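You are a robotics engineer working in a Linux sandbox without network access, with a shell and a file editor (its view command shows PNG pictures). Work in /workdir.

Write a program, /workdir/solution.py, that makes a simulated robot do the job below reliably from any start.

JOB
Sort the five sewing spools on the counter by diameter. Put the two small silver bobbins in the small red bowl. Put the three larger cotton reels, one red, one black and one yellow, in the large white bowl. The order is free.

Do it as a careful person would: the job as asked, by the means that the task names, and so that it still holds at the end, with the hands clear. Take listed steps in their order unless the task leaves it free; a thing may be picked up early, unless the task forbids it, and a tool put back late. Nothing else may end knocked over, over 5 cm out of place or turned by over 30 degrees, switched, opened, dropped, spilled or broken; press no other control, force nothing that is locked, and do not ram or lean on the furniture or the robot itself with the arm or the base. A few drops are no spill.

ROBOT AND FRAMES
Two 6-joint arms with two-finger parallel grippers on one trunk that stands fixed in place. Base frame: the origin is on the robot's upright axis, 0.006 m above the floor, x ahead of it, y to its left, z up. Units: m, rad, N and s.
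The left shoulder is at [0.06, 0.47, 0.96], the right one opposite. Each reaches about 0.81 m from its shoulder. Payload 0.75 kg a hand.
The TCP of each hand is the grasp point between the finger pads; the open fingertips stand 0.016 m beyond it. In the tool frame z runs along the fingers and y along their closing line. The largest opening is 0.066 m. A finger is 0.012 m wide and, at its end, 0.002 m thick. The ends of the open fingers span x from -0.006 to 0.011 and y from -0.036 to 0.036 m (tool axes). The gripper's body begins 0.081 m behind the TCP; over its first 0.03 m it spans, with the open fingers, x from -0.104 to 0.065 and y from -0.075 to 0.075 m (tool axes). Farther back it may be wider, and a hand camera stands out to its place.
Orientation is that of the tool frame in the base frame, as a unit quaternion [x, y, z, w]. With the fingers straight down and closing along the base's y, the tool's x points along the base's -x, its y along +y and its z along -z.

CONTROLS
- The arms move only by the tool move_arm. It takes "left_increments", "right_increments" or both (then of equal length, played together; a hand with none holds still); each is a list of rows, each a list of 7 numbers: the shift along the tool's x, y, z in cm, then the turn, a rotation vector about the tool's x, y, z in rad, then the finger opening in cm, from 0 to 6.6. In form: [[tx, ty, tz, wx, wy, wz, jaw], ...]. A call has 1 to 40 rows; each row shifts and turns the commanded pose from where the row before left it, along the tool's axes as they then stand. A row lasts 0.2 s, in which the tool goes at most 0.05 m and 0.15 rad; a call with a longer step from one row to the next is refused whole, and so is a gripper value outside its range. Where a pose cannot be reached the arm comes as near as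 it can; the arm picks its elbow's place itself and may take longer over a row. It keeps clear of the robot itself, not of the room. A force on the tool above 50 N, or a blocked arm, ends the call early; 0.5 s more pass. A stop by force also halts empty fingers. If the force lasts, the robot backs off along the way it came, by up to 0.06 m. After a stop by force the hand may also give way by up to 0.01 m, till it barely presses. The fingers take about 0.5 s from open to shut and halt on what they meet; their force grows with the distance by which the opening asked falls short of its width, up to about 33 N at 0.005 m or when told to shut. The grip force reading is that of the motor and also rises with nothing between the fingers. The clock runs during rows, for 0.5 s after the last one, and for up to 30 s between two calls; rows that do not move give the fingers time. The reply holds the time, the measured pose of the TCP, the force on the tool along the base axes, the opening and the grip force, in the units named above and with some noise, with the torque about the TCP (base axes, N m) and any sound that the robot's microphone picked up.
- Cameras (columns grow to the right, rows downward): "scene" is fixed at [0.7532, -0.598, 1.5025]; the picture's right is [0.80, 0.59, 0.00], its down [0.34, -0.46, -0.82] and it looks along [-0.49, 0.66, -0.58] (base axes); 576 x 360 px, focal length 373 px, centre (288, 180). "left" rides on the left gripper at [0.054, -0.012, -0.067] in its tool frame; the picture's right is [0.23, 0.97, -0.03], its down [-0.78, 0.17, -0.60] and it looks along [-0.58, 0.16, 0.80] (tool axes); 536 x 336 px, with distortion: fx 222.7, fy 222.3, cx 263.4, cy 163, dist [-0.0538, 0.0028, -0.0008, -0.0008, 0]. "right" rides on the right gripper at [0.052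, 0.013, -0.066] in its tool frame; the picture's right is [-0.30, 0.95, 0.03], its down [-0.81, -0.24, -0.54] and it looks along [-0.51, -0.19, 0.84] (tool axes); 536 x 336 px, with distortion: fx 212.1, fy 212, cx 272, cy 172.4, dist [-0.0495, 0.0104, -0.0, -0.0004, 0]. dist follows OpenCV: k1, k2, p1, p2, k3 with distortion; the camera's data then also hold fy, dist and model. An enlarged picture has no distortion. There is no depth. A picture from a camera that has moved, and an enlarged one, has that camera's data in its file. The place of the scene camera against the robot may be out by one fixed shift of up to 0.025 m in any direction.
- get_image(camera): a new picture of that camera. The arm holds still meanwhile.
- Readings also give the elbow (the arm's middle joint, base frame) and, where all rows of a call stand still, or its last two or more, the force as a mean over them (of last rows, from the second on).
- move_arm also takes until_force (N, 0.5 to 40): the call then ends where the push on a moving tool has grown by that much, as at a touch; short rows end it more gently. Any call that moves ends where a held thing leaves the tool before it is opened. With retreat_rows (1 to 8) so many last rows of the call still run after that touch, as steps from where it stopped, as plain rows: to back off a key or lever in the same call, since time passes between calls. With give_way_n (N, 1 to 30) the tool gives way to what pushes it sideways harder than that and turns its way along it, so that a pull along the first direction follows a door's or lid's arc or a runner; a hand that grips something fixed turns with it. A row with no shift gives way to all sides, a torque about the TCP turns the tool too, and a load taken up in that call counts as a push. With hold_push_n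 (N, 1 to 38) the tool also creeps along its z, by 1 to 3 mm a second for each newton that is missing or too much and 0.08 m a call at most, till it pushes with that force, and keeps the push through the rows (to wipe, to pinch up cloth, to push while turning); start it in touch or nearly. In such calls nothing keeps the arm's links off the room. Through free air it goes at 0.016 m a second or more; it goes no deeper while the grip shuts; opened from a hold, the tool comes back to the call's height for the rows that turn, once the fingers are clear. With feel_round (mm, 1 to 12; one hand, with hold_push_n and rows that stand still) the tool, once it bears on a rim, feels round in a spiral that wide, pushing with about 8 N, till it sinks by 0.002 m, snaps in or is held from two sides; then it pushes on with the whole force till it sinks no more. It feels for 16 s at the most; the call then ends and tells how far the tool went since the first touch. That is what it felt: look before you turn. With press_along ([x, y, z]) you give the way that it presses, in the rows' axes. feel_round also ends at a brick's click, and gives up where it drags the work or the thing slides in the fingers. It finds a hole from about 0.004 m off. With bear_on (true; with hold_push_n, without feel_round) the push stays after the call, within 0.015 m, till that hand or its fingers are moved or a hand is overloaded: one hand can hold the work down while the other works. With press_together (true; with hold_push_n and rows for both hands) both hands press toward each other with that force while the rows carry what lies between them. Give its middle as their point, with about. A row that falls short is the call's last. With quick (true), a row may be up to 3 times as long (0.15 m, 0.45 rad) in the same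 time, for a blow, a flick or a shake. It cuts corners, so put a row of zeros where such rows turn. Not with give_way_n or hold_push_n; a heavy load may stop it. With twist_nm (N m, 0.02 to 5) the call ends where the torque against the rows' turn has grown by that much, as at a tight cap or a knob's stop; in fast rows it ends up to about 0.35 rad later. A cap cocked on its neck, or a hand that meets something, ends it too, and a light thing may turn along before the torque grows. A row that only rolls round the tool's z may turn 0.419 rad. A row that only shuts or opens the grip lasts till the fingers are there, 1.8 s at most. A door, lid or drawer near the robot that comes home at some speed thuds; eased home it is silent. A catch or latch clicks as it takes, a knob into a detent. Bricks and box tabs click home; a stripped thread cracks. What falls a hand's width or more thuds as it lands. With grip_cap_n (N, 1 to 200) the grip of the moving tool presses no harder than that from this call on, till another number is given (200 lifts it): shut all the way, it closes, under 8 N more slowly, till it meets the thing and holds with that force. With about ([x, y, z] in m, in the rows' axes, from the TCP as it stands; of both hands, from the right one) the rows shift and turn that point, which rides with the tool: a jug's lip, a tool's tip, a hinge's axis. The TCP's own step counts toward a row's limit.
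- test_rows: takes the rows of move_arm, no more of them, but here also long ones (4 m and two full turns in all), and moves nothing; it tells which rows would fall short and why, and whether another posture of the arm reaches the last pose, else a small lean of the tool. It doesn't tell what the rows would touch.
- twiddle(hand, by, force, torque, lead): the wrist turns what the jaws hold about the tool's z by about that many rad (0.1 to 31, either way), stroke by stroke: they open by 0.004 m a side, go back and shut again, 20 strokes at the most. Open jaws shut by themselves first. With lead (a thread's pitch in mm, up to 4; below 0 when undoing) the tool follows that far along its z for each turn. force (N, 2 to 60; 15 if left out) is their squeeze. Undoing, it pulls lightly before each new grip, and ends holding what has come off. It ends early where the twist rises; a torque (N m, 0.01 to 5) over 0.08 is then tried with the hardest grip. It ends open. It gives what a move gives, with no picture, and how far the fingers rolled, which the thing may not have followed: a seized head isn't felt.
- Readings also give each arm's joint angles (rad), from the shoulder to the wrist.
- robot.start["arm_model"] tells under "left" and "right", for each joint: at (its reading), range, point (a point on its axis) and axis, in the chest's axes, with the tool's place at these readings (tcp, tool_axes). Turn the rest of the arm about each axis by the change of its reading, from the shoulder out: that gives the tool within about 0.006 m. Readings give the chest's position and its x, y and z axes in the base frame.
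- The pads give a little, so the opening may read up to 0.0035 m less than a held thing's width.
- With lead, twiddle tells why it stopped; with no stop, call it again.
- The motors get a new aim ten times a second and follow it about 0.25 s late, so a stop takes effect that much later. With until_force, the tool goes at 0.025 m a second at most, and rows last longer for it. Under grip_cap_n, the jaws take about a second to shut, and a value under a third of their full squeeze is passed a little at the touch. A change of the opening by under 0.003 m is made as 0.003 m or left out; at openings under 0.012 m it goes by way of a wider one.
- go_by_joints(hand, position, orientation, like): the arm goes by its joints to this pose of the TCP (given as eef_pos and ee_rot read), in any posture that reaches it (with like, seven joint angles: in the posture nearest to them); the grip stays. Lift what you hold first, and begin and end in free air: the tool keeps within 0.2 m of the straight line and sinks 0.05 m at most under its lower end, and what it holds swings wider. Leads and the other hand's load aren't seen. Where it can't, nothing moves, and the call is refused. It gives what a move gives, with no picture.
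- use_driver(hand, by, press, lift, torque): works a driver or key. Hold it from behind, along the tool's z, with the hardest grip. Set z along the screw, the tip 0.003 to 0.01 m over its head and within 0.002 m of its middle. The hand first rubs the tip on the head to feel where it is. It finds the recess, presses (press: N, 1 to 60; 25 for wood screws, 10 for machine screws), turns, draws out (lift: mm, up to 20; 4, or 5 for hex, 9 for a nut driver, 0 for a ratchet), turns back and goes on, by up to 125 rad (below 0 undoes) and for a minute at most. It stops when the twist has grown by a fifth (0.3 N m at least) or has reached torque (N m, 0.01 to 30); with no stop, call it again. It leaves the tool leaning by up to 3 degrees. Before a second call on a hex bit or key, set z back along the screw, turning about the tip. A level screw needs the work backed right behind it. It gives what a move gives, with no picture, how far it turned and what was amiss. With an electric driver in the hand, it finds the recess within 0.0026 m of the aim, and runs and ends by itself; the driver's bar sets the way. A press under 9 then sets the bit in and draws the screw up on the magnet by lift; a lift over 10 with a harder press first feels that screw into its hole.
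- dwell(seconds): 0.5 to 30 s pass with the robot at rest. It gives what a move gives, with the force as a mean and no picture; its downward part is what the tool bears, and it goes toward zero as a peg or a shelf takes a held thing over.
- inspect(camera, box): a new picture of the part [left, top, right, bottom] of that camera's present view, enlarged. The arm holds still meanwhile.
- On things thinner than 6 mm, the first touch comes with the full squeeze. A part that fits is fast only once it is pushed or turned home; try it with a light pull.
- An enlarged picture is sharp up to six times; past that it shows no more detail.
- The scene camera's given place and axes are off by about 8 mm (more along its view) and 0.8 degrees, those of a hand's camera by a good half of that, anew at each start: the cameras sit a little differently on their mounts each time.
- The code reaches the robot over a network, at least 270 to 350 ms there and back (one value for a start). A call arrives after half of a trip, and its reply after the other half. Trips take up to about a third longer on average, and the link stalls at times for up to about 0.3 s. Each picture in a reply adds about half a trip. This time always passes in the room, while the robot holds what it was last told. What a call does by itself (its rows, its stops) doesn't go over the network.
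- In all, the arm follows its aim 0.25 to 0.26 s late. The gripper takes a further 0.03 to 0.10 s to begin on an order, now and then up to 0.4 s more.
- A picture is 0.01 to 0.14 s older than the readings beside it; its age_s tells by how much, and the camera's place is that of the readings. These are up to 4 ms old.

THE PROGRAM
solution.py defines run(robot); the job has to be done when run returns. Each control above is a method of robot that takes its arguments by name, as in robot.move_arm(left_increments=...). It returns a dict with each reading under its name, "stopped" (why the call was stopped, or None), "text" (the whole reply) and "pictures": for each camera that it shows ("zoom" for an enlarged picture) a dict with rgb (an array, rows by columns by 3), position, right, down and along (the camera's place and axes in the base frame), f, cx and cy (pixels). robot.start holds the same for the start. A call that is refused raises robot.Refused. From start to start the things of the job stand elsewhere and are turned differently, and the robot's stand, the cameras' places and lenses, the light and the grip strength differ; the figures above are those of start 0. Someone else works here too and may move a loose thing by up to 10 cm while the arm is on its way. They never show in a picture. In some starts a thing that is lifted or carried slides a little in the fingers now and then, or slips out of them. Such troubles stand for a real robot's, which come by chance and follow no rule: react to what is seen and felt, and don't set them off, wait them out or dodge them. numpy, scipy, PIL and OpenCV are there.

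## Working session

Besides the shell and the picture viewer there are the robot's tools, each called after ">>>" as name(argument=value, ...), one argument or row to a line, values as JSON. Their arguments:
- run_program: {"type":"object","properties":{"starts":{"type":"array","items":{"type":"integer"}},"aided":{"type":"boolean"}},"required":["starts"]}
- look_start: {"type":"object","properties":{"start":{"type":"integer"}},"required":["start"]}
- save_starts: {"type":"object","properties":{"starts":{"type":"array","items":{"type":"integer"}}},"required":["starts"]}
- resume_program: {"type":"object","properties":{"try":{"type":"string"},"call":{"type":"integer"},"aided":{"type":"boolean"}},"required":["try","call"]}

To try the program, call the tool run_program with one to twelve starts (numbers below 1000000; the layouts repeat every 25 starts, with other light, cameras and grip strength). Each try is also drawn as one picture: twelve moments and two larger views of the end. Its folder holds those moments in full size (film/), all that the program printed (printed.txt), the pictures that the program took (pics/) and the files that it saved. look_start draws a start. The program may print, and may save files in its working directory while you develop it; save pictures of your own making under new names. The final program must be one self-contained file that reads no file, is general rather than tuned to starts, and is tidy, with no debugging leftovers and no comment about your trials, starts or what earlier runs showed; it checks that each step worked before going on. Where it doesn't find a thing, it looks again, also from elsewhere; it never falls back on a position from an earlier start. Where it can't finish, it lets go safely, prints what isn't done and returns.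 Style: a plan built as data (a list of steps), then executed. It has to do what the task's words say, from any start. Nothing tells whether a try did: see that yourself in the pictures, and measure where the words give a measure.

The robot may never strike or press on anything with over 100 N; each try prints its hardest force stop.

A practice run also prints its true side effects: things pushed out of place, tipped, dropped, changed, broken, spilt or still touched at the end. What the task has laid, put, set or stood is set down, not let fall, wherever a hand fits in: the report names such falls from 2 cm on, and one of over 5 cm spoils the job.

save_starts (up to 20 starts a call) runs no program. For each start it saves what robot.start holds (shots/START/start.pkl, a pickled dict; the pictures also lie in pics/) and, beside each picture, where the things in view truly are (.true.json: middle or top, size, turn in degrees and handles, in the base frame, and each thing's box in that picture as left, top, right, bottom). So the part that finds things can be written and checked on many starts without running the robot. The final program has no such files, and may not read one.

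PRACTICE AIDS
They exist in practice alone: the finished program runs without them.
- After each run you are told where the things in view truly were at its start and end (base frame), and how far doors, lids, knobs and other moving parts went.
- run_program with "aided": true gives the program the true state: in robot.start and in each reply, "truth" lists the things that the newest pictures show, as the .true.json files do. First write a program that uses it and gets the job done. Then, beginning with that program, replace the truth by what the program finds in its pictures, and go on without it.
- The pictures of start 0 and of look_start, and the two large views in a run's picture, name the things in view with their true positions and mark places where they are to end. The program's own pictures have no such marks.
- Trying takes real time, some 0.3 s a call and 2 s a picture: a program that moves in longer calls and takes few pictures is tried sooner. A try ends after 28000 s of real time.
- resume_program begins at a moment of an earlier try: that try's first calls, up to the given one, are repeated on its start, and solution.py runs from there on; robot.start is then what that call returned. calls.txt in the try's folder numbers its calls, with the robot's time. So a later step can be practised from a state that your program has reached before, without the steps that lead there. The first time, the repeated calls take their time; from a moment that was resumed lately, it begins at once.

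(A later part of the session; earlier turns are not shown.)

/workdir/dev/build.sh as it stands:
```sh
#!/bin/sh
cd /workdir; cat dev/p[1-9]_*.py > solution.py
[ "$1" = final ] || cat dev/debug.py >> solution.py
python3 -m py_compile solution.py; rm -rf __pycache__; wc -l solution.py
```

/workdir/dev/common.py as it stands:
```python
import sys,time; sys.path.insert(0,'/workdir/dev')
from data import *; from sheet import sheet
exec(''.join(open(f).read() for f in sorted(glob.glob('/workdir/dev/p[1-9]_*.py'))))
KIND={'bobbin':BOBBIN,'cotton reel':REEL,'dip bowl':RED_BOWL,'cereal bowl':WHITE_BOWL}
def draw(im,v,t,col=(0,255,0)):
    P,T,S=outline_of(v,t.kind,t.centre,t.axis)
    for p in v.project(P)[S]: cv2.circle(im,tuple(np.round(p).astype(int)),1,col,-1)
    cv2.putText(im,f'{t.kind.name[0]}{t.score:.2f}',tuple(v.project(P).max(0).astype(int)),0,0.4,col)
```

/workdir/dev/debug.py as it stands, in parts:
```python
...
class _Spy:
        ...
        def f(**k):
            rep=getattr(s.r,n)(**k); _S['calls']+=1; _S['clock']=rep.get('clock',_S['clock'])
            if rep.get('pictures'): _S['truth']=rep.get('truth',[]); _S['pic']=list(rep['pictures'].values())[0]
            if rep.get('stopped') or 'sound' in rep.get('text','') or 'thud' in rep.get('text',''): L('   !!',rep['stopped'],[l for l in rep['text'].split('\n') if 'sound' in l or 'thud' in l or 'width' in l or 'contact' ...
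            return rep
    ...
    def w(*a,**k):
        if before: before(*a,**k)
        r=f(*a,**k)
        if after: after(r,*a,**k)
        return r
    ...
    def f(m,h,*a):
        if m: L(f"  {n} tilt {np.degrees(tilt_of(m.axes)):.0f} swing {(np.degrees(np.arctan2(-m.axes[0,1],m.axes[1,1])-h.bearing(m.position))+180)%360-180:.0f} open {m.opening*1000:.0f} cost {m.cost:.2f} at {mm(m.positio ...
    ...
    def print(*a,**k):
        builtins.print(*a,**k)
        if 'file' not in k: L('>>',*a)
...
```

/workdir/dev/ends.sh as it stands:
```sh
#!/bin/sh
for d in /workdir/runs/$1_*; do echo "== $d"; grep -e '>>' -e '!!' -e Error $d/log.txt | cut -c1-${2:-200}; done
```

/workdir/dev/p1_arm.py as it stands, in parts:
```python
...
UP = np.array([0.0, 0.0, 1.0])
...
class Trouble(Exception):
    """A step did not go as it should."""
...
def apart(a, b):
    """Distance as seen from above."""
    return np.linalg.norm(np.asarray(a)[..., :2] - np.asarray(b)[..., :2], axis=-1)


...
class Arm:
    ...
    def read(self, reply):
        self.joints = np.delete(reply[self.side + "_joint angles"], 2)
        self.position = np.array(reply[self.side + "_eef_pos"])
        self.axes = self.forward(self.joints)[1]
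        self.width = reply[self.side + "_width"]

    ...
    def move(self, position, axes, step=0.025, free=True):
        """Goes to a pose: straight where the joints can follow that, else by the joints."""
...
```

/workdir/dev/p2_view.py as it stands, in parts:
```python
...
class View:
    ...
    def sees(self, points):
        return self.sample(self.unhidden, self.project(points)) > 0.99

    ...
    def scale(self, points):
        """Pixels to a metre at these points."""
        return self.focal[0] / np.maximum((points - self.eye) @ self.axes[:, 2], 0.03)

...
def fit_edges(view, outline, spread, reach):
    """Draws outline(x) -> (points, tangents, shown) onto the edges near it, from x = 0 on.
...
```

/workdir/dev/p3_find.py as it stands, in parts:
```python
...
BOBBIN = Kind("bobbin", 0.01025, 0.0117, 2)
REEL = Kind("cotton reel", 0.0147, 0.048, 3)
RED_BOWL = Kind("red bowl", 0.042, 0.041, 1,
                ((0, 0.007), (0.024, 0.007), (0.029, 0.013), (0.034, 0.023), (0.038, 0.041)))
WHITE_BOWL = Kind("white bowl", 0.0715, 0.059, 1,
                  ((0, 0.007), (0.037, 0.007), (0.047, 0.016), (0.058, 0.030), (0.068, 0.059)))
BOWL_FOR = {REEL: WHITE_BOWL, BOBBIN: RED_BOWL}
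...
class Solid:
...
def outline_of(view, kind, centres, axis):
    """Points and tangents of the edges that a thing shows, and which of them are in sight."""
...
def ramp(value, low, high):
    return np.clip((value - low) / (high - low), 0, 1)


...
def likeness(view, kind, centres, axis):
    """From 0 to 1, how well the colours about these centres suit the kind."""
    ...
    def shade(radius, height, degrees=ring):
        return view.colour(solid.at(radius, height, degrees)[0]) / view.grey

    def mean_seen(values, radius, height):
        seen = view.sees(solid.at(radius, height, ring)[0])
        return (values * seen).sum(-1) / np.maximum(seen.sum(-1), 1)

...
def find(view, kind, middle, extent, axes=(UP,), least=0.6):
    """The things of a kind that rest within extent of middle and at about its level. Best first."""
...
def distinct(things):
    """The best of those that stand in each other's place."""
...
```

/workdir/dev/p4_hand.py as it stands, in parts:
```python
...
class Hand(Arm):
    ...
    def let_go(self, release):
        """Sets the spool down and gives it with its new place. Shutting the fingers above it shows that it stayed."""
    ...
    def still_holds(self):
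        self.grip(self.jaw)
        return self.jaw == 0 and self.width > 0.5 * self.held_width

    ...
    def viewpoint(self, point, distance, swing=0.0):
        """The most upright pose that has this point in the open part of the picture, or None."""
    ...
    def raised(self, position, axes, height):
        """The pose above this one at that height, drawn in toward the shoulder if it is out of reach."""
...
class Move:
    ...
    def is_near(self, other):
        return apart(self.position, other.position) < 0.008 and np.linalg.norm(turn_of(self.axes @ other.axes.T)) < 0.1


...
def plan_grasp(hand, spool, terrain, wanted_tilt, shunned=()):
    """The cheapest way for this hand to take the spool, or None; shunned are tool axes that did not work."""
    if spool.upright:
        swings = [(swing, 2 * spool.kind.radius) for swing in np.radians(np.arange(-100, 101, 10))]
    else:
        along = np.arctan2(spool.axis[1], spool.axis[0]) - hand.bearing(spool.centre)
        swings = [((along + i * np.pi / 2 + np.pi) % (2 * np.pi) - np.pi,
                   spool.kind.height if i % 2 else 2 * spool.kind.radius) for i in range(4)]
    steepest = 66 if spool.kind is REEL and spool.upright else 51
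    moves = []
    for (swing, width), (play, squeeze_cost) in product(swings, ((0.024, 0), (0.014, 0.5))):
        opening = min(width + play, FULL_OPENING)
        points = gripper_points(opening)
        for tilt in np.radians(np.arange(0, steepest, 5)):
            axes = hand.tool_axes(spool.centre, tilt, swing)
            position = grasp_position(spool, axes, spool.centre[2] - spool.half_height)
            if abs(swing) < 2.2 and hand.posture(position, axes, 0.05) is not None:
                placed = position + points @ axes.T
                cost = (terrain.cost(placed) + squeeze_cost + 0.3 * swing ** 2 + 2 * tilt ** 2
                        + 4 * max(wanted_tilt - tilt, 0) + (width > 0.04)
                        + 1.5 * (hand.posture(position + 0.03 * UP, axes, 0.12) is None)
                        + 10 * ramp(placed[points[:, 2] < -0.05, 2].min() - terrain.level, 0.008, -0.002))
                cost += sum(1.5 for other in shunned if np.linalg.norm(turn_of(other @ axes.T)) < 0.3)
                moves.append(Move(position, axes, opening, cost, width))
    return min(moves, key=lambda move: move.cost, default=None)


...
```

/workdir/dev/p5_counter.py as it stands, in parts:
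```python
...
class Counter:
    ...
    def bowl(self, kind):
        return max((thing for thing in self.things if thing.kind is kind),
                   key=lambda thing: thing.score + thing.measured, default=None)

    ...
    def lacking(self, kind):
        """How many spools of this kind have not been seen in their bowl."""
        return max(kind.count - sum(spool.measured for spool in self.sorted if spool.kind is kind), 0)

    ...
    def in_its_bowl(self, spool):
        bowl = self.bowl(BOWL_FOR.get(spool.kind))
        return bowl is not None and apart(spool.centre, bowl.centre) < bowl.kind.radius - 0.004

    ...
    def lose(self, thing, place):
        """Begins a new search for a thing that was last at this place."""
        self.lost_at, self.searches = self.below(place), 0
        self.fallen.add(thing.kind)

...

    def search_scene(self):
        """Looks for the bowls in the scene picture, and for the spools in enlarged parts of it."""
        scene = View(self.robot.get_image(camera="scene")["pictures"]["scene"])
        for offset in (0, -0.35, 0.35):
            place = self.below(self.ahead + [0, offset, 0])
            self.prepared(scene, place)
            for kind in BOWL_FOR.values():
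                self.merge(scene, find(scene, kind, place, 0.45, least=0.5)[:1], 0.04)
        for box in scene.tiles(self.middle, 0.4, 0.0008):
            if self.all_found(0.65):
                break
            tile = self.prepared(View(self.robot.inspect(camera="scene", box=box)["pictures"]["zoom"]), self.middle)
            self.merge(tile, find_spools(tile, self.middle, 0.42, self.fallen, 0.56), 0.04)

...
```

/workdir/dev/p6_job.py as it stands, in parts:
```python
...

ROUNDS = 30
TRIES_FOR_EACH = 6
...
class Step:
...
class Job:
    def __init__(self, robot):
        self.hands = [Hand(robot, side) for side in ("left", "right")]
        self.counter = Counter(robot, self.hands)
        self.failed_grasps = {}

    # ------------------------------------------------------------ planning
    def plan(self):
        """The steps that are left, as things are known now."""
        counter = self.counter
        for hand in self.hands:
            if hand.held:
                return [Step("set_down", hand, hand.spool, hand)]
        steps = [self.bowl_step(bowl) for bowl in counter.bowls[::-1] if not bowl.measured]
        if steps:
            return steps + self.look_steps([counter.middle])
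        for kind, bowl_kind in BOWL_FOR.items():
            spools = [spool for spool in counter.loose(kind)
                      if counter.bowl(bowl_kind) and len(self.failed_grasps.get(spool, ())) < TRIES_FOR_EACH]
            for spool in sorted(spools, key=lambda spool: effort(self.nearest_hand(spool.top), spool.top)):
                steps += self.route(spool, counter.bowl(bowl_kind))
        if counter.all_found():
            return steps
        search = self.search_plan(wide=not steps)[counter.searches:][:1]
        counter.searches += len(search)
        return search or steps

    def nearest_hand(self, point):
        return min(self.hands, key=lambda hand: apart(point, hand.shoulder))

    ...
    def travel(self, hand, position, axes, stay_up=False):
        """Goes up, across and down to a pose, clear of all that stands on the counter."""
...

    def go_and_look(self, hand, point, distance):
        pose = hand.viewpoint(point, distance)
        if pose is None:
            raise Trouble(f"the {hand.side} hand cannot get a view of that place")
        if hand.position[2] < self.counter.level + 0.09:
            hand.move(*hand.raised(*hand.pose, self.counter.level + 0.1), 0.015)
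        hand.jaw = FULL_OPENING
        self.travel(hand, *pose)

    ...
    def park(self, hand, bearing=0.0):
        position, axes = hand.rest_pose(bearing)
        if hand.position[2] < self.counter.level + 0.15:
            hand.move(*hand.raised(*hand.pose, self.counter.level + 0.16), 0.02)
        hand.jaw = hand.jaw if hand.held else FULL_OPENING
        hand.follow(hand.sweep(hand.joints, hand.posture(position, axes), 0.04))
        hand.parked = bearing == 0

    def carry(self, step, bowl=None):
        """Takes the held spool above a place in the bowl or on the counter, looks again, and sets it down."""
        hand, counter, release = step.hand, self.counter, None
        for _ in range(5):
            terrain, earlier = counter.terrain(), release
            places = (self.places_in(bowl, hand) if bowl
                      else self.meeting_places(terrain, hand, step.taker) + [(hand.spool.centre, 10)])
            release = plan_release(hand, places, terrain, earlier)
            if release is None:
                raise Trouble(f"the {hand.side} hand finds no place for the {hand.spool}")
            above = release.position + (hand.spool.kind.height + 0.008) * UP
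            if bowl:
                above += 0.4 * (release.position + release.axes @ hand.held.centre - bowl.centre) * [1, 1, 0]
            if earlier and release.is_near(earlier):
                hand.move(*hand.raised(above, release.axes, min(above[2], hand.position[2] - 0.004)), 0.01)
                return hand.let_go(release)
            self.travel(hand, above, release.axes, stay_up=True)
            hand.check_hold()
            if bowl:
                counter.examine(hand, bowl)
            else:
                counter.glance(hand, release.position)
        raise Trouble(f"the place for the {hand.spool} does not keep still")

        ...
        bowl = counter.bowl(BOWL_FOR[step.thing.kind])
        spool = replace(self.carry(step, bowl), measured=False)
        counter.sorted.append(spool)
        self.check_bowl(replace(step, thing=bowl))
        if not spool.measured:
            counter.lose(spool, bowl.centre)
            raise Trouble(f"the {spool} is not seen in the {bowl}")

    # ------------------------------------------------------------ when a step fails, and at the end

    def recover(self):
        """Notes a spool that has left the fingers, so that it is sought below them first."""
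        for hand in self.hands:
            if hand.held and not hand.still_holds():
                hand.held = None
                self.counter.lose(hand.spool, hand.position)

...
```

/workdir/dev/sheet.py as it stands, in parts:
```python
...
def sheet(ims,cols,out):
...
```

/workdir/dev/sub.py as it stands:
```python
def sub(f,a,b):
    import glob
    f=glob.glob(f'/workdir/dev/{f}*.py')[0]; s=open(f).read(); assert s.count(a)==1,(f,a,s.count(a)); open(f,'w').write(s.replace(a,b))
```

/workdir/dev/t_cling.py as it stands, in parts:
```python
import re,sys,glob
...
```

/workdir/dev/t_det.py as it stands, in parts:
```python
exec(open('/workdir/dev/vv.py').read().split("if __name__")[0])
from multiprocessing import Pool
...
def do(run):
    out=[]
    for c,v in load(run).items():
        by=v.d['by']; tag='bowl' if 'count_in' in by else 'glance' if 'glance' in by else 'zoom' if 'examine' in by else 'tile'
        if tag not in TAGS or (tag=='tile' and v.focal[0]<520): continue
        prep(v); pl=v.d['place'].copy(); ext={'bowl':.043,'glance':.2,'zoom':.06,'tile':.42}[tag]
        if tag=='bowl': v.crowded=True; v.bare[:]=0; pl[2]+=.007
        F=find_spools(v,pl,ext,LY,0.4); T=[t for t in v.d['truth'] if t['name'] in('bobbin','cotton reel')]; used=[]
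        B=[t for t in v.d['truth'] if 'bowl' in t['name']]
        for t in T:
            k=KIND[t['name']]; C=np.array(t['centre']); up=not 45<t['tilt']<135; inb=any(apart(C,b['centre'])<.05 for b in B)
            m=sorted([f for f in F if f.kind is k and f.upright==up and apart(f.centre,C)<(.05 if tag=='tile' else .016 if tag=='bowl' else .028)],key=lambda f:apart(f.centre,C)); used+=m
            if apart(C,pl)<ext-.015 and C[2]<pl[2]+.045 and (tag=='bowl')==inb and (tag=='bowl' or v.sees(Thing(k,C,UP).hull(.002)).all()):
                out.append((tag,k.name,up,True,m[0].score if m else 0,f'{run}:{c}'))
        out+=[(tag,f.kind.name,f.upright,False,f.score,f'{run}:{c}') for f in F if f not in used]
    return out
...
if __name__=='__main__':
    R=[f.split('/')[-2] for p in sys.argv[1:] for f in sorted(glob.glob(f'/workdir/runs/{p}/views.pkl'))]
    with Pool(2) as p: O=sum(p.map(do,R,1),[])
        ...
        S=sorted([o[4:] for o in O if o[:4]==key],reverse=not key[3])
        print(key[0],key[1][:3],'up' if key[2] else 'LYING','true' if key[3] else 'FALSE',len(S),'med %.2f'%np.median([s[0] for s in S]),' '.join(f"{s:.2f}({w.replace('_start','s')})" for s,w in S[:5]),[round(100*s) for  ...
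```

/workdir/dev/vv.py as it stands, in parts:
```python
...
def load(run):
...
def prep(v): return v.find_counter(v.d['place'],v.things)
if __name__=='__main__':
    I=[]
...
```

```bash
cd /workdir/dev; cat > t_bowls.py <<'E'
exec(open('/workdir/dev/vv.py').read().split("if __name")[0])
from multiprocessing import Pool
def do(run):
    out=[]
    for c,v in load(run).items():
        by=v.d['by']; tag='scene' if 'search_scene' in by else 'glance' if 'glance' in by else None
        if not tag or (tag=='scene' and v.focal[0]>520): continue
        if 'carry' in by: tag='carry'
        prep(v); pl=v.d['place'].copy(); ext=.8 if tag=='scene' else .25
        for n in('dip bowl','cereal bowl'):
            k=KIND[n]; F=find(v,k,pl,ext,least=.3); T=[t for t in v.d['truth'] if t['name']==n]; used=[]
            for t in T:
                used=[f for f in F if apart(f.centre,t['centre'])<.06]
                if apart(t['centre'],pl)<(.04 if tag!='scene' else 1): out.append((tag,k.name,True,used[0].score if used else 0,f'{run}:{c}'))
            out+=[(tag,k.name,False,f.score,f'{run}:{c}') for f in F if f not in used]
    return out
if __name__=='__main__':
    R=[f.split('/')[-2] for p in sys.argv[1:] for f in sorted(glob.glob(f'/workdir/runs/{p}/views.pkl'))]
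    with Pool(2) as p: O=sum(p.map(do,R,1),[])
    for key in sorted({o[:3] for o in O}):
        S=sorted([o[3:] for o in O if o[:3]==key],reverse=not key[2])
        print(*key,len(S),'med %.2f'%np.median([s[0] for s in S]),' '.join(f"{s:.2f}({w.replace('_start','s')})" for s,w in S[:5]),[round(100*s) for s,_ in S[5:12]])
E
python3 - <<'E'
from sub import sub
sub('p3','''        inner, outer = (np.log(shade(share * kind.radius, top)).mean(-1) for share in (0.88, 1.25))
        return plain * ramp(mean_seen(ramp(inner - outer, 0, 0.15), 1.25 * kind.radius, top), 0.2, 0.5)''',
'''        inner, rim, outer = (np.log(shade(share * kind.radius, top)).mean(-1) for share in (0.88, 0.97, 1.25))
        brighter = ramp(np.maximum(inner, rim) - outer, 0, 0.12)
        return plain * ramp(mean_seen(brighter, 1.25 * kind.radius, top), 0.2, 0.5)''')
sub('p5','''        new, known = [seen for seen in found if not self.in_its_bowl(seen)], list(self.things)''','''        new, known = [seen for seen in distinct(found) if not self.in_its_bowl(seen)], list(self.things)''')
E
cd ..; time python3 dev/t_bowls.py '012_start1' '012_start2' '012_start7' '012_start12' '012_start21' '011_*'
```

```text
carry red bowl False 35 med 0.44 0.78(012s1:95) 0.76(011s10:36) 0.76(011s10:36) 0.73(011s8:58) 0.67(011s8:83) [60, 58, 56, 55, 55, 52, 52]
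carry red bowl True 28 med 0.91 0.00(012s7:241) 0.76(011s4:254) 0.85(012s2:228) 0.86(012s1:196) 0.86(012s2:104) [87, 87, 87, 88, 88, 88, 88]
carry white bowl False 114 med 0.39 0.68(011s5:170) 0.66(011s5:173) 0.64(012s1:144) 0.62(011s3:35) 0.61(012s7:52) [60, 60, 59, 59, 57, 56, 55]
carry white bowl True 36 med 0.84 0.67(011s5:55) 0.69(011s4:98) 0.71(011s5:125) 0.77(011s4:200) 0.77(011s5:80) [77, 79, 79, 80, 81, 81, 81]
glance red bowl False 61 med 0.45 0.78(011s5:72) 0.76(011s4:20) 0.72(011s4:54) 0.68(011s8:14) 0.68(011s3:65) [66, 66, 64, 61, 61, 60, 60]
glance red bowl True 35 med 0.97 0.94(012s7:9) 0.95(011s10:11) 0.95(012s12:8) 0.96(012s1:11) 0.96(012s21:121) [96, 96, 96, 96, 96, 96, 96]
glance white bowl False 372 med 0.41 0.69(011s3:113) 0.68(011s8:117) 0.67(012s2:96) 0.65(011s5:20) 0.63(012s7:173) [61, 61, 61, 60, 60, 60, 59]
glance white bowl True 50 med 0.96 0.93(011s5:230) 0.93(012s12:65) 0.93(012s12:36) 0.94(011s10:160) 0.94(011s5:88) [94, 94, 94, 94, 94, 94, 94]
scene red bowl False 8 med 0.39 0.62(012s2:3) 0.42(011s4:270) 0.42(011s8:3) 0.40(011s8:170) 0.38(011s8:3) [37, 32, 31]
scene red bowl True 14 med 0.89 0.82(011s3:225) 0.82(011s3:3) 0.84(011s5:222) 0.86(012s2:3) 0.86(011s5:3) [88, 88, 89, 89, 90, 90, 91]
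scene white bowl False 43 med 0.44 0.63(011s8:170) 0.62(011s8:3) 0.58(011s5:222) 0.56(011s5:3) 0.56(011s10:3) [55, 53, 52, 51, 51, 49, 49]
scene white bowl True 16 med 0.92 0.83(011s5:222) 0.84(011s3:3) 0.85(011s3:225) 0.89(011s5:3) 0.90(012s12:3) [90, 91, 91, 92, 92, 93, 95]
real	2m43.984s
user	5m10.371s
sys	0m2.616s
```

```bash
cd /workdir; cat > /tmp/t2.py <<'E'
import sys; sys.path.insert(0,'/workdir/dev')
from vv import *
np.set_printoptions(precision=3,suppress=True)
I=[]
for run,c in (('012_start1',95),('011_start10',36),('011_start8',58),('011_start5',72),('011_start4',20),('012_start7',241)):
    v=prep(load(run)[c]); im=v.rgb.astype(np.uint8).copy()
    for t in find(v,RED_BOWL,v.d['place'],0.25,least=0.5):
        P,T,S=outline_of(v,t.kind,t.centre,t.axis)
        print(run,t.centre,t.axis,round(t.score,2),v.sees(P).mean()); draw(im,v,t)
    I.append(cv2.resize(im,(428,268)))
sheet(I,3,'/workdir/view/a.png')
E
python3 /tmp/t2.py
```

```text
012_start1 [0.637 0.367 0.929] [0.08  0.041 0.996] 0.78 0.4375
011_start10 [ 0.759 -0.315  0.938] [0.17  0.066 0.983] 0.76 0.375
011_start10 [ 0.754 -0.232  0.94 ] [0.17  0.009 0.985] 0.76 0.3333333333333333
011_start8 [0.535 0.574 0.938] [0.139 0.009 0.99 ] 0.73 0.4791666666666667
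011_start5 [ 0.573 -0.175  0.937] [ 0.004 -0.047  0.999] 0.78 0.5208333333333334
011_start4 [ 0.714 -0.174  0.93 ] [ 0.182 -0.003  0.983] 0.76 0.3541666666666667
```

View /workdir/view/a.png

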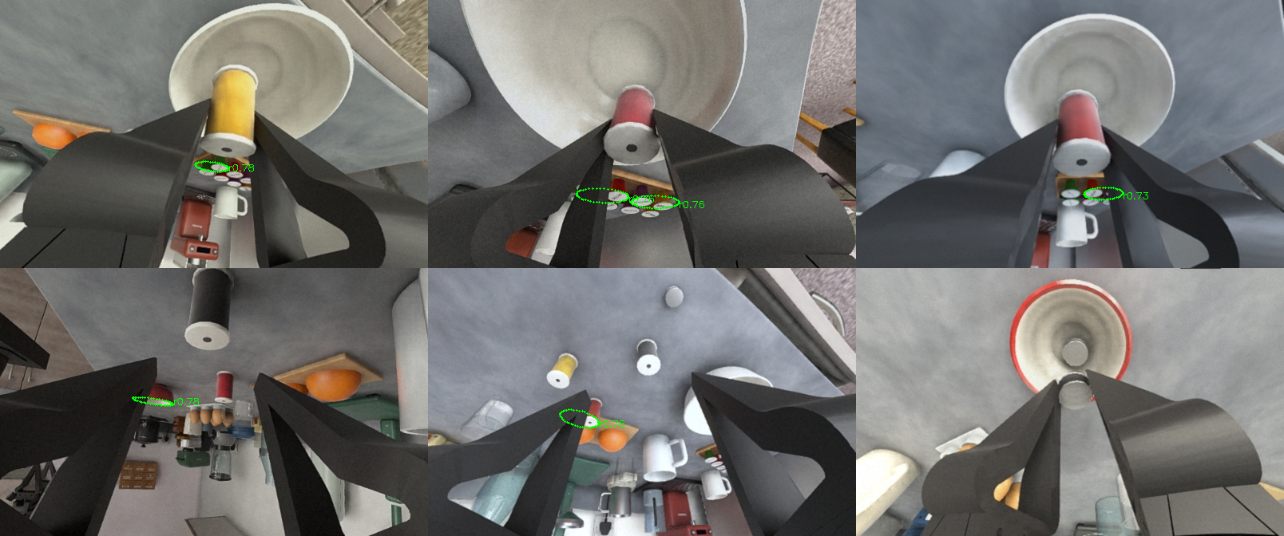

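```bash
cd /workdir; cat > /tmp/t2.py <<'E'
import sys; sys.path.insert(0,'/workdir/dev')
import vv
from vv import *
np.set_printoptions(precision=4,suppress=True)
v=prep(load('012_start7')[241])
r=vv.refine
def refine(view,k,c,a):
    t=r(view,k,c,a); print(c,t.centre,t.axis,t.score,likeness(view,k,t.centre,t.axis)); return t
vv.refine=refine
find(v,RED_BOWL,v.d['place'],0.25,least=0.5); print(v.d['place'],[t['centre'] for t in v.d['truth'] if t['name']=='dip bowl'],v.scale(v.d['place']))
E
python3 /tmp/t2.py
```

```text
[ 0.4064 -0.3441  0.9205] [ 0.4042 -0.3442  0.9339] [-0.0137  0.0422  0.999 ] 0.0 0.0
[ 0.3294 -0.3406  0.9205] [ 0.3316 -0.3477  0.9292] [-0.0234  0.0051  0.9997] 0.22661135336047672 1.0
[ 0.4079 -0.3461  0.9   ] [[0.408, -0.345, 0.921]] 1369.424390848156
```

```bash
cd /workdir/dev; python3 - <<'E'
from sub import sub
sub('p2','def fit_edges(view, outline, spread, reach):','def fit_edges(view, outline, spread, reach, outward=None):')
sub('p2','''reach how far the edges may lie (pixels).
''','''reach how far the edges may lie (pixels),
    outward how the colour changes across them, if that is known.
''')
sub('p2','''        contrast = np.linalg.norm(profile[:, 12:] - profile[:, :-12], axis=-1)
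''','''        change = profile[:, 12:] - profile[:, :-12]
        contrast = np.linalg.norm(change, axis=-1) if outward is None else change @ outward
''')
sub('p3','''                            max(2.0, (0.08 if kind.inside else 0.16) * size))''','''                            max(2.0, (0.08 if kind is WHITE_BOWL else 0.16) * size),
                            REDDER if kind is RED_BOWL else None)''')
sub('p3','''WHITE_BOWL_WALL = ''','''REDDER = (0.7, -1.0, 0.0)
WHITE_BOWL_WALL = ''')
sub('p3','0.12 if kind.inside else 0.4','0.25 if kind.inside else 0.4')
sub('p3','0.5, 4))','0.5, 7 if kind.inside else 4))')
sub('p5','RED_BOWL: 0.78, WHITE_BOWL: 0.78','RED_BOWL: 0.7, WHITE_BOWL: 0.7')
E
cd ..; time python3 dev/t_bowls.py '012_start1' '012_start2' '012_start7' '012_start12' '012_start21' '011_*'
```

```text
carry red bowl False 17 med 0.54 0.66(011s3:56) 0.65(011s10:36) 0.65(011s3:124) 0.61(011s8:58) 0.58(011s8:83) [58, 57, 56, 54, 53, 51, 48]
carry red bowl True 28 med 0.87 0.76(012s2:104) 0.76(012s2:177) 0.77(012s1:196) 0.77(012s2:174) 0.77(012s2:228) [78, 78, 79, 79, 82, 84, 84]
carry white bowl False 67 med 0.38 0.62(011s5:170) 0.60(011s3:35) 0.60(011s4:95) 0.58(012s1:144) 0.57(011s5:173) [55, 55, 52, 52, 51, 50, 49]
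carry white bowl True 36 med 0.75 0.55(011s5:55) 0.57(011s4:98) 0.62(011s5:125) 0.63(012s1:35) 0.67(011s5:80) [68, 69, 69, 69, 69, 70, 71]
glance red bowl False 44 med 0.42 0.71(011s10:45) 0.70(011s5:72) 0.65(011s10:180) 0.64(011s3:65) 0.64(011s4:20) [63, 62, 62, 61, 56, 54, 53]
glance red bowl True 35 med 0.97 0.94(011s10:11) 0.95(012s7:9) 0.95(012s12:137) 0.95(012s12:8) 0.95(012s21:145) [96, 96, 96, 96, 96, 96, 96]
glance white bowl False 284 med 0.39 0.65(011s8:117) 0.63(011s3:113) 0.57(011s4:84) 0.56(011s4:13) 0.56(011s4:278) [56, 55, 55, 54, 54, 54, 54]
glance white bowl True 50 med 0.94 0.92(011s5:88) 0.92(011s5:65) 0.92(011s5:13) 0.92(011s5:230) 0.92(011s10:160) [92, 93, 93, 93, 93, 93, 93]
scene red bowl False 4 med 0.40 0.55(012s2:3) 0.47(011s4:3) 0.33(011s3:3) 0.31(011s8:3) []
scene red bowl True 14 med 0.88 0.81(011s3:225) 0.82(011s5:222) 0.85(011s3:3) 0.86(011s5:3) 0.87(012s2:3) [88, 88, 88, 88, 90, 91, 91]
scene white bowl False 42 med 0.43 0.59(011s8:170) 0.58(011s8:3) 0.56(011s10:3) 0.52(012s1:3) 0.52(011s3:3) [51, 51, 49, 49, 48, 48, 47]
scene white bowl True 16 med 0.92 0.83(011s5:222) 0.84(011s3:3) 0.85(011s3:225) 0.89(011s5:3) 0.90(012s12:3) [90, 91, 91, 92, 92, 93, 95]
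real	2m22.536s
user	4m32.739s
sys	0m2.404s
```

```bash
cd /workdir/dev; python3 - <<'E'
from sub import sub
sub('p6','''            above = release.position + (hand.spool.kind.height + 0.008) * UP
            if bowl:
                above += 0.4 * (release.position + release.axes @ hand.held.centre - bowl.centre) * [1, 1, 0]
            if earlier and release.is_near(earlier):
                hand.move(*hand.raised(above, release.axes, min(above[2], hand.position[2] - 0.004)), 0.01)
                return hand.let_go(release)
            self.travel(hand, above, release.axes, stay_up=True)
''','''            goal, along = bowl.top if bowl else release.position, release.axes[:, 2]
            if earlier and release.is_near(earlier):
                outward = (release.position + release.axes @ hand.held.centre - goal) * [1, 1, 0]
                above = release.position + 0.4 * outward + (hand.spool.kind.height + 0.008) * UP
                self.travel(hand, above, release.axes)
                return hand.let_go(release)
            self.travel(hand, goal + along / along[2] * self.standoff(0.08), release.axes, stay_up=True)
''')
sub('p6','''    def go_and_look(self, hand, point, distance):
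        pose = hand.viewpoint(point, distance)
''','''    def standoff(self, distance):
        """After each setback, things are looked at from another distance."""
        return distance + 0.02 * (self.setbacks % 3)

    def go_and_look(self, hand, point, distance):
        pose = hand.viewpoint(point, self.standoff(distance))
''')
sub('p6','''        self.failed_grasps = {}
''','''        self.troubles = (Trouble, robot.Refused)
        self.failed_grasps = {}
        self.setbacks = 0
''')
sub('p6','''        for hand in self.hands:
            if hand.held:
                return [Step("set_down", hand, hand.spool, hand)]
''','''        if any(hand.held for hand in self.hands):
            return self.unloading_plan()
''')
sub('p6','''    def nearest_hand(self, point):''','''    def unloading_plan(self):
        return [Step(action, hand, hand.spool, hand) for hand in self.hands if hand.held
                for action in ("check_grip", "set_down")]

    def nearest_hand(self, point):''')
s=open('p6_job.py').read()
s=s[:s.index('    # ------------------------------------------------------------ when a step fails')]+'''    def check_grip(self, step):
        """A spool that has left the fingers is sought below them first."""
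        if not step.hand.still_holds():
            step.hand.held = None
            self.counter.lose(step.thing, step.hand.position)
            raise Trouble(f"the {step.hand.side} hand has lost the {step.thing}")

    def withdraw(self, step):
        if not step.hand.parked:
            self.park(step.hand)

    def execute(self, plan):
        """Carries out the steps, up to the first one that fails."""
        for step in plan:
            try:
                getattr(self, step.action)(step)
            except self.troubles as trouble:
                print(f"Step {step.action} failed: {trouble}.")
                self.setbacks += 1
                return


def run(robot):
    job = Job(robot)
    for _ in range(ROUNDS):
        plan = job.plan()
        if not plan:
            break
        job.execute(plan)
    for hand in job.hands:
        job.execute(job.unloading_plan())
        job.execute([Step("withdraw", hand)])
    for kind, bowl_kind in BOWL_FOR.items():
        if job.counter.lacking(kind):
            print(f"Not done: {job.counter.lacking(kind)} {kind.name}(s) not seen in the {bowl_kind.name}.")
'''
s=s.replace('ROUNDS = 30','ROUNDS = 50')
open('p6_job.py','w').write(s)
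sub('p4','''    steepest = 66 if spool.kind is REEL and spool.upright else 51
''','''    least = 15 if spool.kind is BOBBIN else 0  # thin flanges dig into pads that meet them squarely
    most = 65 if spool.kind is REEL and spool.upright else 50
''')
sub('p4','np.arange(0, steepest, 5)','np.arange(least, most + 1, 5)')
E
sed -i "s/grep -e '>>'/grep -e '>>'/" ends.sh; ./build.sh
```

```text
1523 solution.py
```

>>> run_program(
  starts=[29,2,6,9,11,13],
  aided=true,
)

```text
start 29: the program ran to its end; ended at 352 s after 168 calls; force stops 0; side effects: none; picture: runs/013_start29/film.png
truly, at the start (base frame, m): bobbin middle [0.443, -0.234, 0.926], turned -9.0 degrees; dip bowl middle [0.485, -0.401, 0.94], turned 108.0 degrees; bobbin middle [0.458, -0.12, 0.926], turned 101.0 degrees; cotton reel middle [0.68, -0.158, 0.944], turned 97.0 degrees; cereal bowl middle [0.548, 0.035, 0.949], turned 91.0 degrees; cotton reel middle [0.533, -0.117, 0.944], turned 53.0 degrees; cotton reel middle [0.603, -0.219, 0.944], turned -43.0 degrees
truly, at the end (base frame, m): bobbin middle [0.495, -0.401, 0.933], turned -33.0 degrees; dip bowl middle [0.485, -0.402, 0.94], turned 108.0 degrees; bobbin middle [0.497, -0.401, 0.945], turned 71.0 degrees; cotton reel middle [0.548, 0.018, 0.951], turned 171.0 degrees; cereal bowl middle [0.538, 0.035, 0.949], turned 94.0 degrees; cotton reel middle [0.538, 0.059, 0.951], turned 72.0 degrees; cotton reel middle [0.516, 0.028, 0.951], turned -5.0 degrees; egg middle [0.614, -0.543, 0.956], turned 142.0 degrees; egg middle [0.653, -0.507, 0.956], turned 92.0 degrees; egg middle [0.692, -0.471, 0.956], turned 40.0 degrees; egg tray middle [0.671, -0.528, 0.928], turned -137.0 degrees; egg middle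 [0.689, -0.548, 0.957], turned -117.0 degrees
truly, parts that move: baking cabinet top drawer slides from 0 (shut) to 420 (open) mm: 83.8 at the start, 83.8 to 83.8 on the way, 83.8 at the end
calls 168 clock 351.7 cpu 98

start 2: the program ran to its end; ended at 356 s after 173 calls; force stops 0; side effects: none; picture: runs/013_start2/film.png
truly, at the start (base frame, m): bobbin middle [0.472, -0.137, 0.921], turned 127.0 degrees; dip bowl middle [0.347, -0.136, 0.935], turned 180.0 degrees; bobbin middle [0.467, 0.096, 0.921], turned -81.0 degrees; cotton reel middle [0.339, -0.038, 0.939], turned 38.0 degrees; cereal bowl middle [0.398, 0.271, 0.945], turned 86.0 degrees; cotton reel middle [0.53, 0.033, 0.939], turned -84.0 degrees; cotton reel middle [0.446, -0.033, 0.939], turned 131.0 degrees; batter jug middle [0.602, -0.575, 0.965], turned 117.0 degrees; orange half middle [0.586, -0.063, 0.94], turned 38.0 degrees; coffee mill crank middle [0.606, -0.879, 1.074], turned to -0.0 degrees (shut 0.0, open 360.0); milk jug middle [0.592, 0.278, 0.963], turned -167.0 degrees; hand coffee mill middle [0.609, -0.823, 0.981], turned -93.0 degrees; coffee mill drawer middle [0.599, -0.822, 0.942], slid to -0.0 (shut 0.0, open 0.06); fruit board middle [0.618, -0.038, 0.919], turned 38.0 degrees
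truly, at the end (base frame, m): bobbin middle [0.353, -0.126, 0.928], turned 141.0 degrees; dip bowl middle [0.345, -0.136, 0.935], turned -177.0 degrees; bobbin middle [0.341, -0.144, 0.928], turned -102.0 degrees; cotton reel middle [0.419, 0.273, 0.946], turned 72.0 degrees; cereal bowl middle [0.398, 0.271, 0.945], turned 86.0 degrees; cotton reel middle [0.392, 0.285, 0.946], turned -103.0 degrees; cotton reel middle [0.392, 0.255, 0.946], turned -149.0 degrees; egg middle [0.592, -0.384, 0.951], turned 177.0 degrees; batter jug middle [0.602, -0.575, 0.965], turned 117.0 degrees; decaf pod middle [0.614, 0.436, 0.934], turned 167.0 degrees; intense pod middle [0.616, 0.481, 0.934], turned 127.0 degrees; mild pod middle [0.619, 0.527, 0.934], turned 87.0 degrees; egg middle [0.603, -0.332, 0.951], turned 127.0 degrees; milk jug middle [0.592, 0.278, 0.963], turned -167.0 degrees; pod tray middle [0.638, 0.457, 0.921], turned -93.0 degrees; egg middle [0.615, -0.28, 0.951], turned 76.0 degrees
truly, parts that move: coffee mill crank turns from 0 (shut) to 360 (open) degrees: -0 at the start, -0 to -0 on the way, -0 at the end; coffee mill drawer slides from 0 (shut) to 60 (open) mm: -0 at the start, -0 to -0 on the way, -0 at the end; baking cabinet top drawer slides from 0 (shut) to 420 (open) mm: 0 at the start, 0 to 0 on the way, 0 at the end
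calls 173 clock 356.2 cpu 72

start 6: the program ran to its end; ended at 301 s after 150 calls; force stops 0; side effects: none; picture: runs/013_start6/film.png
truly, at the start (base frame, m): bobbin middle [0.366, 0.013, 0.911], turned 69.0 degrees; dip bowl middle [0.381, -0.185, 0.926], turned -5.0 degrees; bobbin middle [0.331, 0.063, 0.911], turned 114.0 degrees; cotton reel middle [0.575, 0.161, 0.93], turned 78.0 degrees; cereal bowl middle [0.399, 0.333, 0.935], turned 47.0 degrees; cotton reel middle [0.427, 0.072, 0.93], turned 24.0 degrees; cotton reel middle [0.38, -0.05, 0.93], turned 47.0 degrees; small water jug middle [0.589, -0.107, 0.941], turned 134.0 degrees; orange half middle [0.646, 0.084, 0.93], turned 108.0 degrees; milk jug middle [0.665, 0.237, 0.953], turned -174.0 degrees; single origin pod middle [0.578, 0.43, 0.924], turned -167.0 degrees
truly, at the end (base frame, m): bobbin middle [0.378, -0.187, 0.919], turned 52.0 degrees; dip bowl middle [0.383, -0.188, 0.926], turned -6.0 degrees; bobbin middle [0.393, -0.18, 0.918], turned 93.0 degrees; cotton reel middle [0.383, 0.348, 0.937], turned 79.0 degrees; cereal bowl middle [0.399, 0.333, 0.935], turned 47.0 degrees; cotton reel middle [0.389, 0.313, 0.937], turned 91.0 degrees; cotton reel middle [0.421, 0.335, 0.937], turned 85.0 degrees; single origin pod middle [0.578, 0.43, 0.924], turned -167.0 degrees; egg middle [0.597, -0.439, 0.942], turned 162.0 degrees; decaf pod middle [0.591, 0.474, 0.924], turned 153.0 degrees; intense pod middle [0.605, 0.518, 0.924], turned 113.0 degrees; batter jug middle [0.611, -0.569, 0.956], turned 117.0 degrees; egg middle [0.622, -0.391, 0.942], turned 112.0 degrees; single origin pod middle [0.622, 0.416, 0.924], turned -7.0 degrees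; mild pod middle [0.618, 0.562, 0.924], turned 73.0 degrees; pod tray middle [0.62, 0.489, 0.911], turned -107.0 degrees
truly, parts that move: baking cabinet top drawer slides from 0 (shut) to 420 (open) mm: 0 at the start, 0 to 0 on the way, 0 at the end
calls 150 clock 300.8 cpu 71

start 9: the program ran to its end; ended at 518 s after 243 calls; force stops 0; side effects: none; picture: runs/013_start9/film.png
truly, at the start (base frame, m): bobbin middle [0.526, 0.107, 0.907], turned -37.0 degrees; dip bowl middle [0.464, -0.119, 0.922], turned -164.0 degrees; bobbin middle [0.424, 0.015, 0.907], turned -100.0 degrees; cotton reel middle [0.574, 0.04, 0.925], turned 58.0 degrees; cereal bowl middle [0.462, 0.373, 0.931], turned 96.0 degrees; cotton reel middle [0.61, 0.088, 0.925], turned -40.0 degrees; cotton reel middle [0.566, -0.066, 0.925], turned 114.0 degrees; milk jug middle [0.639, 0.264, 0.949], turned -117.0 degrees
truly, at the end (base frame, m): bobbin middle [0.476, -0.105, 0.926], turned -61.0 degrees; dip bowl middle [0.464, -0.117, 0.922], turned -163.0 degrees; bobbin middle [0.472, -0.11, 0.914], turned -113.0 degrees; cotton reel middle [0.452, 0.39, 0.932], turned 40.0 degrees; cereal bowl middle [0.462, 0.373, 0.931], turned 96.0 degrees; cotton reel middle [0.452, 0.353, 0.932], turned 51.0 degrees; cotton reel middle [0.481, 0.375, 0.932], turned 173.0 degrees; single origin pod middle [0.601, 0.456, 0.92], turned -169.0 degrees; decaf pod middle [0.616, 0.499, 0.92], turned 151.0 degrees; intense pod middle [0.63, 0.543, 0.92], turned 111.0 degrees; single origin pod middle [0.644, 0.441, 0.92], turned -9.0 degrees; decaf pod middle [0.659, 0.484, 0.92], turned -49.0 degrees; pod tray middle [0.645, 0.514, 0.907], turned -109.0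 degrees; mild pod middle [0.645, 0.586, 0.92], turned 71.0 degrees; intense pod middle [0.674, 0.528, 0.92], turned -89.0 degrees
truly, parts that move: baking cabinet top drawer slides from 0 (shut) to 420 (open) mm: 83.7 at the start, 83.7 to 83.7 on the way, 83.7 at the end
Step put failed: the white bowl is not where it was thought to be.
calls 243 clock 518.1 cpu 132

start 11: the program ran to its end; ended at 370 s after 161 calls; force stops 0; side effects: none; picture: runs/013_start11/film.png
truly, at the start (base frame, m): bobbin middle [0.342, 0.083, 0.92], turned 26.0 degrees; dip bowl middle [0.397, -0.073, 0.935], turned -33.0 degrees; bobbin middle [0.354, 0.218, 0.92], turned 83.0 degrees; cotton reel middle [0.574, 0.269, 0.938], turned 172.0 degrees; cereal bowl middle [0.432, 0.463, 0.944], turned 18.0 degrees; cotton reel middle [0.371, 0.167, 0.938], turned -58.0 degrees; cotton reel middle [0.536, 0.159, 0.938], turned 40.0 degrees; milk jug middle [0.651, 0.395, 0.962], turned 166.0 degrees; single origin pod middle [0.581, 0.53, 0.933], turned -147.0 degrees; batter jug middle [0.681, -0.43, 0.964], turned 123.0 degrees
truly, at the end (base frame, m): bobbin middle [0.394, -0.065, 0.927], turned 71.0 degrees; dip bowl middle [0.397, -0.077, 0.935], turned -34.0 degrees; bobbin middle [0.402, -0.087, 0.927], turned 67.0 degrees; cotton reel middle [0.434, 0.448, 0.945], turned -128.0 degrees; cereal bowl middle [0.432, 0.463, 0.944], turned 18.0 degrees; cotton reel middle [0.452, 0.472, 0.945], turned 2.0 degrees; cotton reel middle [0.412, 0.475, 0.945], turned 46.0 degrees; single origin pod middle [0.581, 0.53, 0.933], turned -147.0 degrees; decaf pod middle [0.578, 0.576, 0.933], turned 173.0 degrees; intense pod middle [0.576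, 0.622, 0.933], turned 133.0 degrees; single origin pod middle [0.627, 0.533, 0.933], turned 13.0 degrees; mild pod middle [0.573, 0.668, 0.933], turned 93.0 degrees; pod tray middle [0.6, 0.6, 0.92], turned -87.0 degrees; decaf pod middle [0.624, 0.579, 0.933], turned -27.0 degrees; intense pod middle [0.621, 0.625, 0.933], turned -67.0 degrees; milk jug middle [0.651, 0.395, 0.962], turned 166.0 degrees
truly, parts that move: baking cabinet top drawer slides from 0 (shut) to 420 (open) mm: 0 at the start, 0 to 0 on the way, 0 at the end; milk frother start button slides from 0 (shut) to 2 (open) mm: -0 at the start, -0 to -0 on the way, -0 at the end
Step pick failed: the cotton reel is not where it was thought to be.
calls 161 clock 370.2 cpu 119

start 13: the program ran to its end; ended at 415 s after 181 calls; force stops 0; side effects: none; picture: runs/013_start13/film.png
truly, at the start (base frame, m): bobbin middle [0.3, 0.033, 0.919], turned -55.0 degrees; dip bowl middle [0.392, -0.166, 0.933], turned 25.0 degrees; bobbin middle [0.472, -0.068, 0.919], turned -97.0 degrees; cotton reel middle [0.422, -0.004, 0.937], turned 51.0 degrees; cereal bowl middle [0.355, 0.198, 0.942], turned -5.0 degrees; cotton reel middle [0.529, 0.04, 0.937], turned -104.0 degrees; cotton reel middle [0.448, 0.042, 0.937], turned 92.0 degrees; milk jug middle [0.538, 0.199, 0.96], turned 162.0 degrees; orange half middle [0.639, -0.054, 0.938], turned 78.0 degrees; orange half middle [0.656, 0.024, 0.938], turned 78.0 degrees
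truly, at the end (base frame, m): bobbin middle [0.409, -0.154, 0.926], turned -169.0 degrees; dip bowl middle [0.398, -0.161, 0.933], turned 26.0 degrees; bobbin middle [0.392, -0.165, 0.926], turned -98.0 degrees; cotton reel middle [0.34, 0.183, 0.944], turned 95.0 degrees; cereal bowl middle [0.355, 0.198, 0.942], turned -5.0 degrees; cotton reel middle [0.352, 0.218, 0.944], turned -104.0 degrees; cotton reel middle [0.375, 0.191, 0.944], turned 127.0 degrees; intense pod middle [0.539, 0.491, 0.932], turned 136.0 degrees; mild pod middle [0.534, 0.536, 0.932], turned 96.0 degrees; decaf pod middle [0.544, 0.445, 0.932], turned 176.0 degrees; single origin pod middle [0.549, 0.399, 0.932], turned -144.0 degrees; pod tray middle [0.564, 0.47, 0.919], turned -84.0 degrees; intense pod middle [0.585, 0.496, 0.932], turned -64.0 degrees; mild pod middle [0.58, 0.541, 0.932], turned -104.0 degrees; decaf pod middle [0.59, 0.45, 0.932], turned -24.0 degrees; single origin pod middle [0.595, 0.404, 0.932], turned 16.0 degrees
truly, parts that move: baking cabinet top drawer slides from 0 (shut) to 420 (open) mm: 0 at the start, 0 to 0 on the way, 0 at the end
Step pick failed: the cotton reel is not where it was thought to be.
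calls 181 clock 414.4 cpu 127
```

```bash
cd /workdir; for s in 9 11 13; do echo "== $s"; grep -B4 -A3 'failed' runs/013_start$s/log.txt | cut -c1-480; done; python3 dev/t_cling.py 013 | cut -c1-130; dev/ends.sh 013 | grep '!!'
```

```text
== 9
[80 181s] PUT left cot [613.  90. 935.] s0.92 e None None
[80 181s]   release tilt 36 swing 60 open 35 cost 2.20 at [458. 353. 956.]
[82 189s]   carried at 136.7 w 26.1
[83 189s]   held: true - thought (tool) [-9.4 -1.3  1.5] tilt 7 thought 1
[85 189s] >> Step put failed: the white bowl is not where it was thought to be.
[87 194s] SET_DOWN left cot [613.  90. 935.] s0.92 e left None
[87 194s]   release tilt 36 swing 0 open 35 cost 0.59 at [439. 126. 949.]
[89 201s]   carried at 167.2 w 26.1
== 11
[46 104s] CHECK_BOWL left whi [430. 461. 946.] s0.97 e None None
[50 108s]   seen whi [431. 462. 946.] s0.97 err[-0.9 -0.8  1.8] t0 level 916.1 skew [-2.5 -0.1  0.1]
[51 108s]   in bowl: cot [449. 472. 947.] s0.93 err[-2.8 -0.3  2.3] t0
[51 108s] PICK left cot [589. 336. 936.] s0.90 e None None
[55 116s] >> Step pick failed: the cotton reel is not where it was thought to be.
[55 116s] PICK left cot [574. 271. 940.] s0.89 e None None
[58 123s]   seen cot [573. 271. 939.] s0.96 err[-1.   2.   1.3] t0 level 915.9 skew [-2.6 -0.   0.1]
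[58 123s]   grasp tilt 10 swing 0 open 53 cost 0.06 at [575. 270. 956.]
== 13
[65 131s]   in bowl: cot [372. 189. 946.] s0.94 err[-3.3 -2.4  2.5] t0 | cot [337. 179. 947.] s0.95 err[-2.8 -3.6  3.4] t0
[65 131s] PICK left cot [528.  41. 939.] s0.90 e None None
[68 137s]   seen cot [528.  38. 940.] s0.90 err[-0.9 -2.4  3.1] t0 level 915.8 skew [-1.3  2.2  1. ]
[68 137s]   grasp tilt 25 swing 0 open 53 cost 0.38 at [528.  37. 957.]
[72 142s] >> Step pick failed: the cotton reel is not where it was thought to be.
[72 142s] LOOK_OVER left None None [0.5 0.  0.9]
[74 148s]   known: whi [352. 195. 945.] s0.95 err[-2.6 -3.4  3.2] t0 | red [ 400. -179.  936.] s0.98 err[  8.  -12.9   3.3] t0 | bob [477. -74. 922.] s0.78 err[ 4.6 -5.5  2.7] t0 | bob [299.  20. 921.] s0.76 err[ -1.4 -13.4   2.2] t0
[74 148s] SURVEY None None None None
013_start11 PUT left bob [353.  tilt 25 swing 0  19.9 [ 4.   0.  12.3] ['19.9']  tilt 25   1
013_start11 PUT right bob [339  tilt 20 swing 0  19.9 [ 2.9 -0.  11.8] ['19.9']  tilt 12   1
013_start13 PUT right bob [302  tilt 30 swing 90  19.6 [ 5.7 -0.  14. ] ['19.6']  tilt 14   1
013_start13 PUT right bob [474  tilt 15 swing 0  19.2 [ 3.2 -0.  12.4] ['19.2']  tilt 1   1
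013_start2 PUT right bob [ 47  tilt 15 swing 0  20.1 [ 2.6 -0.  11.8] ['20.1']  tilt 15   1
013_start2 SET_DOWN left bob   tilt 15 swing 0  20.1 [ 5.  -0.  12.1] ['20.1']  tilt 15   1
013_start2 PUT right bob [342  tilt 15 swing 0  20.1 [ 3.8 -0.  11.9] ['20.1']  tilt 1   1
013_start29 PUT right bob [ 44  tilt 15 swing 0  19.8 [ 4.5 -0.  12.2] ['19.8']  tilt 23   1
013_start29 PUT right bob [ 45  tilt 15 swing 0  19.8 [ 4. -0. 12.] ['19.8']  tilt 1   1
013_start6 PUT right bob [331  tilt 15 swing 0  20.0 [ 2.5 -0.   9.9] ['19.9']  tilt 7   1
013_start6 PUT right bob [366  tilt 15 swing 0  19.5 [ 2.8  0.  13.8] ['19.5']  tilt 11   1
013_start9 PUT right bob [427  tilt 15 swing 0  20.1 [ 4.9 -0.  12.1] ['20.1']  tilt 23   1
013_start9 SET_DOWN left bob   tilt 15 swing 0  19.8 [ 3.1  0.  12.4] ['19.8']  tilt 15   1
013_start9 PUT right bob [427  tilt 15 swing 0  20.1 [ 3.9 -0.  12.2] ['20.1']  tilt 1   1
```

```bash
cd /workdir; python3 dev/vv.py 3 013_start9:83,84,85 013_start11:53,54,55 013_start13:70,71,72; grep -e scene: -e known: runs/013_start11/log.txt | cut -c1-700; grep -A4 '74 148s] SURV' runs/013_start13/log.txt | cut -c1-400;  grep 'seen whi' runs/013_start9/log.txt
```

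```text
[9 7s]   scene: red [408. -23. 932.] s0.88  | whi [441. 539. 941.] s0.92  | cot [379. 228. 936.] s0.90  | bob [350. 139. 918.] s0.77  | cot [550. 221. 936.] s0.88  | cot [589. 336. 936.] s0.90 
[24 58s]   known: red [396. -68. 934.] s0.98 err[-0.7  5.4 -1.5] t0 | whi [422. 457. 946.] s0.97 err[-10.3  -6.1   1.5] t0 | cot [372. 162. 940.] s0.90 err[ 1.  -4.9  2. ] t0 | bob [345.  77. 922.] s0.77 err[ 3.4 -6.4  1.8] t0 | cot [568. 272. 940.] s0.89 err[-5.7  3.3  2. ] t0 | cot [589. 336. 936.] s0.90 err[14.6 67.1 -2. ] t0 | cot [536. 162. 940.] s0.89 err[0.5 2.7 2. ] t0 | bob [353. 214. 922.] s0.88 err[-1.2 -3.9  1.8] t0
[74 148s] SURVEY None None None None
[82 157s]   scene: whi [352. 195. 945.] s0.95  | red [ 400. -179.  936.] s0.98  | bob [484. -70. 922.] s0.85  | bob [312.  34. 922.] s0.76  | cot [541. -54. 940.] s0.90 
[82 157s] PICK right cot [541. -54. 940.] s0.90 e left None
[85 184s]   seen cot [529. -48. 935.] s0.91 err[ 0.2  3.7 -2.3] t0 level 910.5 skew [-3.1  1.1  0.2]
[85 184s]   grasp tilt 25 swing 0 open 53 cost 0.38 at [530. -48. 952.]
[15 35s]   seen whi [464. 368. 934.] s0.94 err[ 1.6 -5.   2.9] t0 level 904.4 skew [-1.5  1.3  0. ]
[56 133s]   seen whi [459. 370. 934.] s0.94 err[-3. -3.  3.] t0 level 905.1 skew [-2.4  2.8  0.2]
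[59 137s]   seen whi [460. 368. 934.] s0.94 err[-2.2 -4.8  3.2] t0 level 905.1 skew [-2.5  2.7  0.2]
[69 156s]   seen whi [461. 372. 934.] s0.96 err[-1.1 -1.5  2.9] t0 level 905.0 skew [-2.5  2.7  0.3]
[103 227s]   seen whi [460. 373. 934.] s0.97 err[-2.2 -0.4  3. ] t0 level 905.8 skew [-2.6  3.  -0.3]
[121 261s]   seen whi [457. 364. 933.] s0.97 err[-4.6 -8.6  2.4] t0 level 905.4 skew [-2.5  2.9 -0. ]
[124 266s]   seen whi [455. 367. 933.] s0.97 err[-7.  -5.8  2.3] t0 level 905.4 skew [-2.5  2.9 -0.1]
[134 286s]   seen whi [460. 372. 934.] s0.97 err[-2.1 -1.2  2.5] t0 level 905.4 skew [-2.5  2.8 -0. ]
[150 318s]   seen whi [473. 382. 939.] s0.97 err[11.3  9.   8.1] t0 level 906.3 skew [-2.5  3.  -0. ]
[153 324s]   seen whi [473. 382. 938.] s0.97 err[11.1  9.1  7. ] t0 level 906.5 skew [-2.5  3.  -0.2]
[163 346s]   seen whi [461. 371. 934.] s0.97 err[-1.3 -1.9  3.3] t0 level 906.4 skew [-2.4  2.9 -0.2]
```

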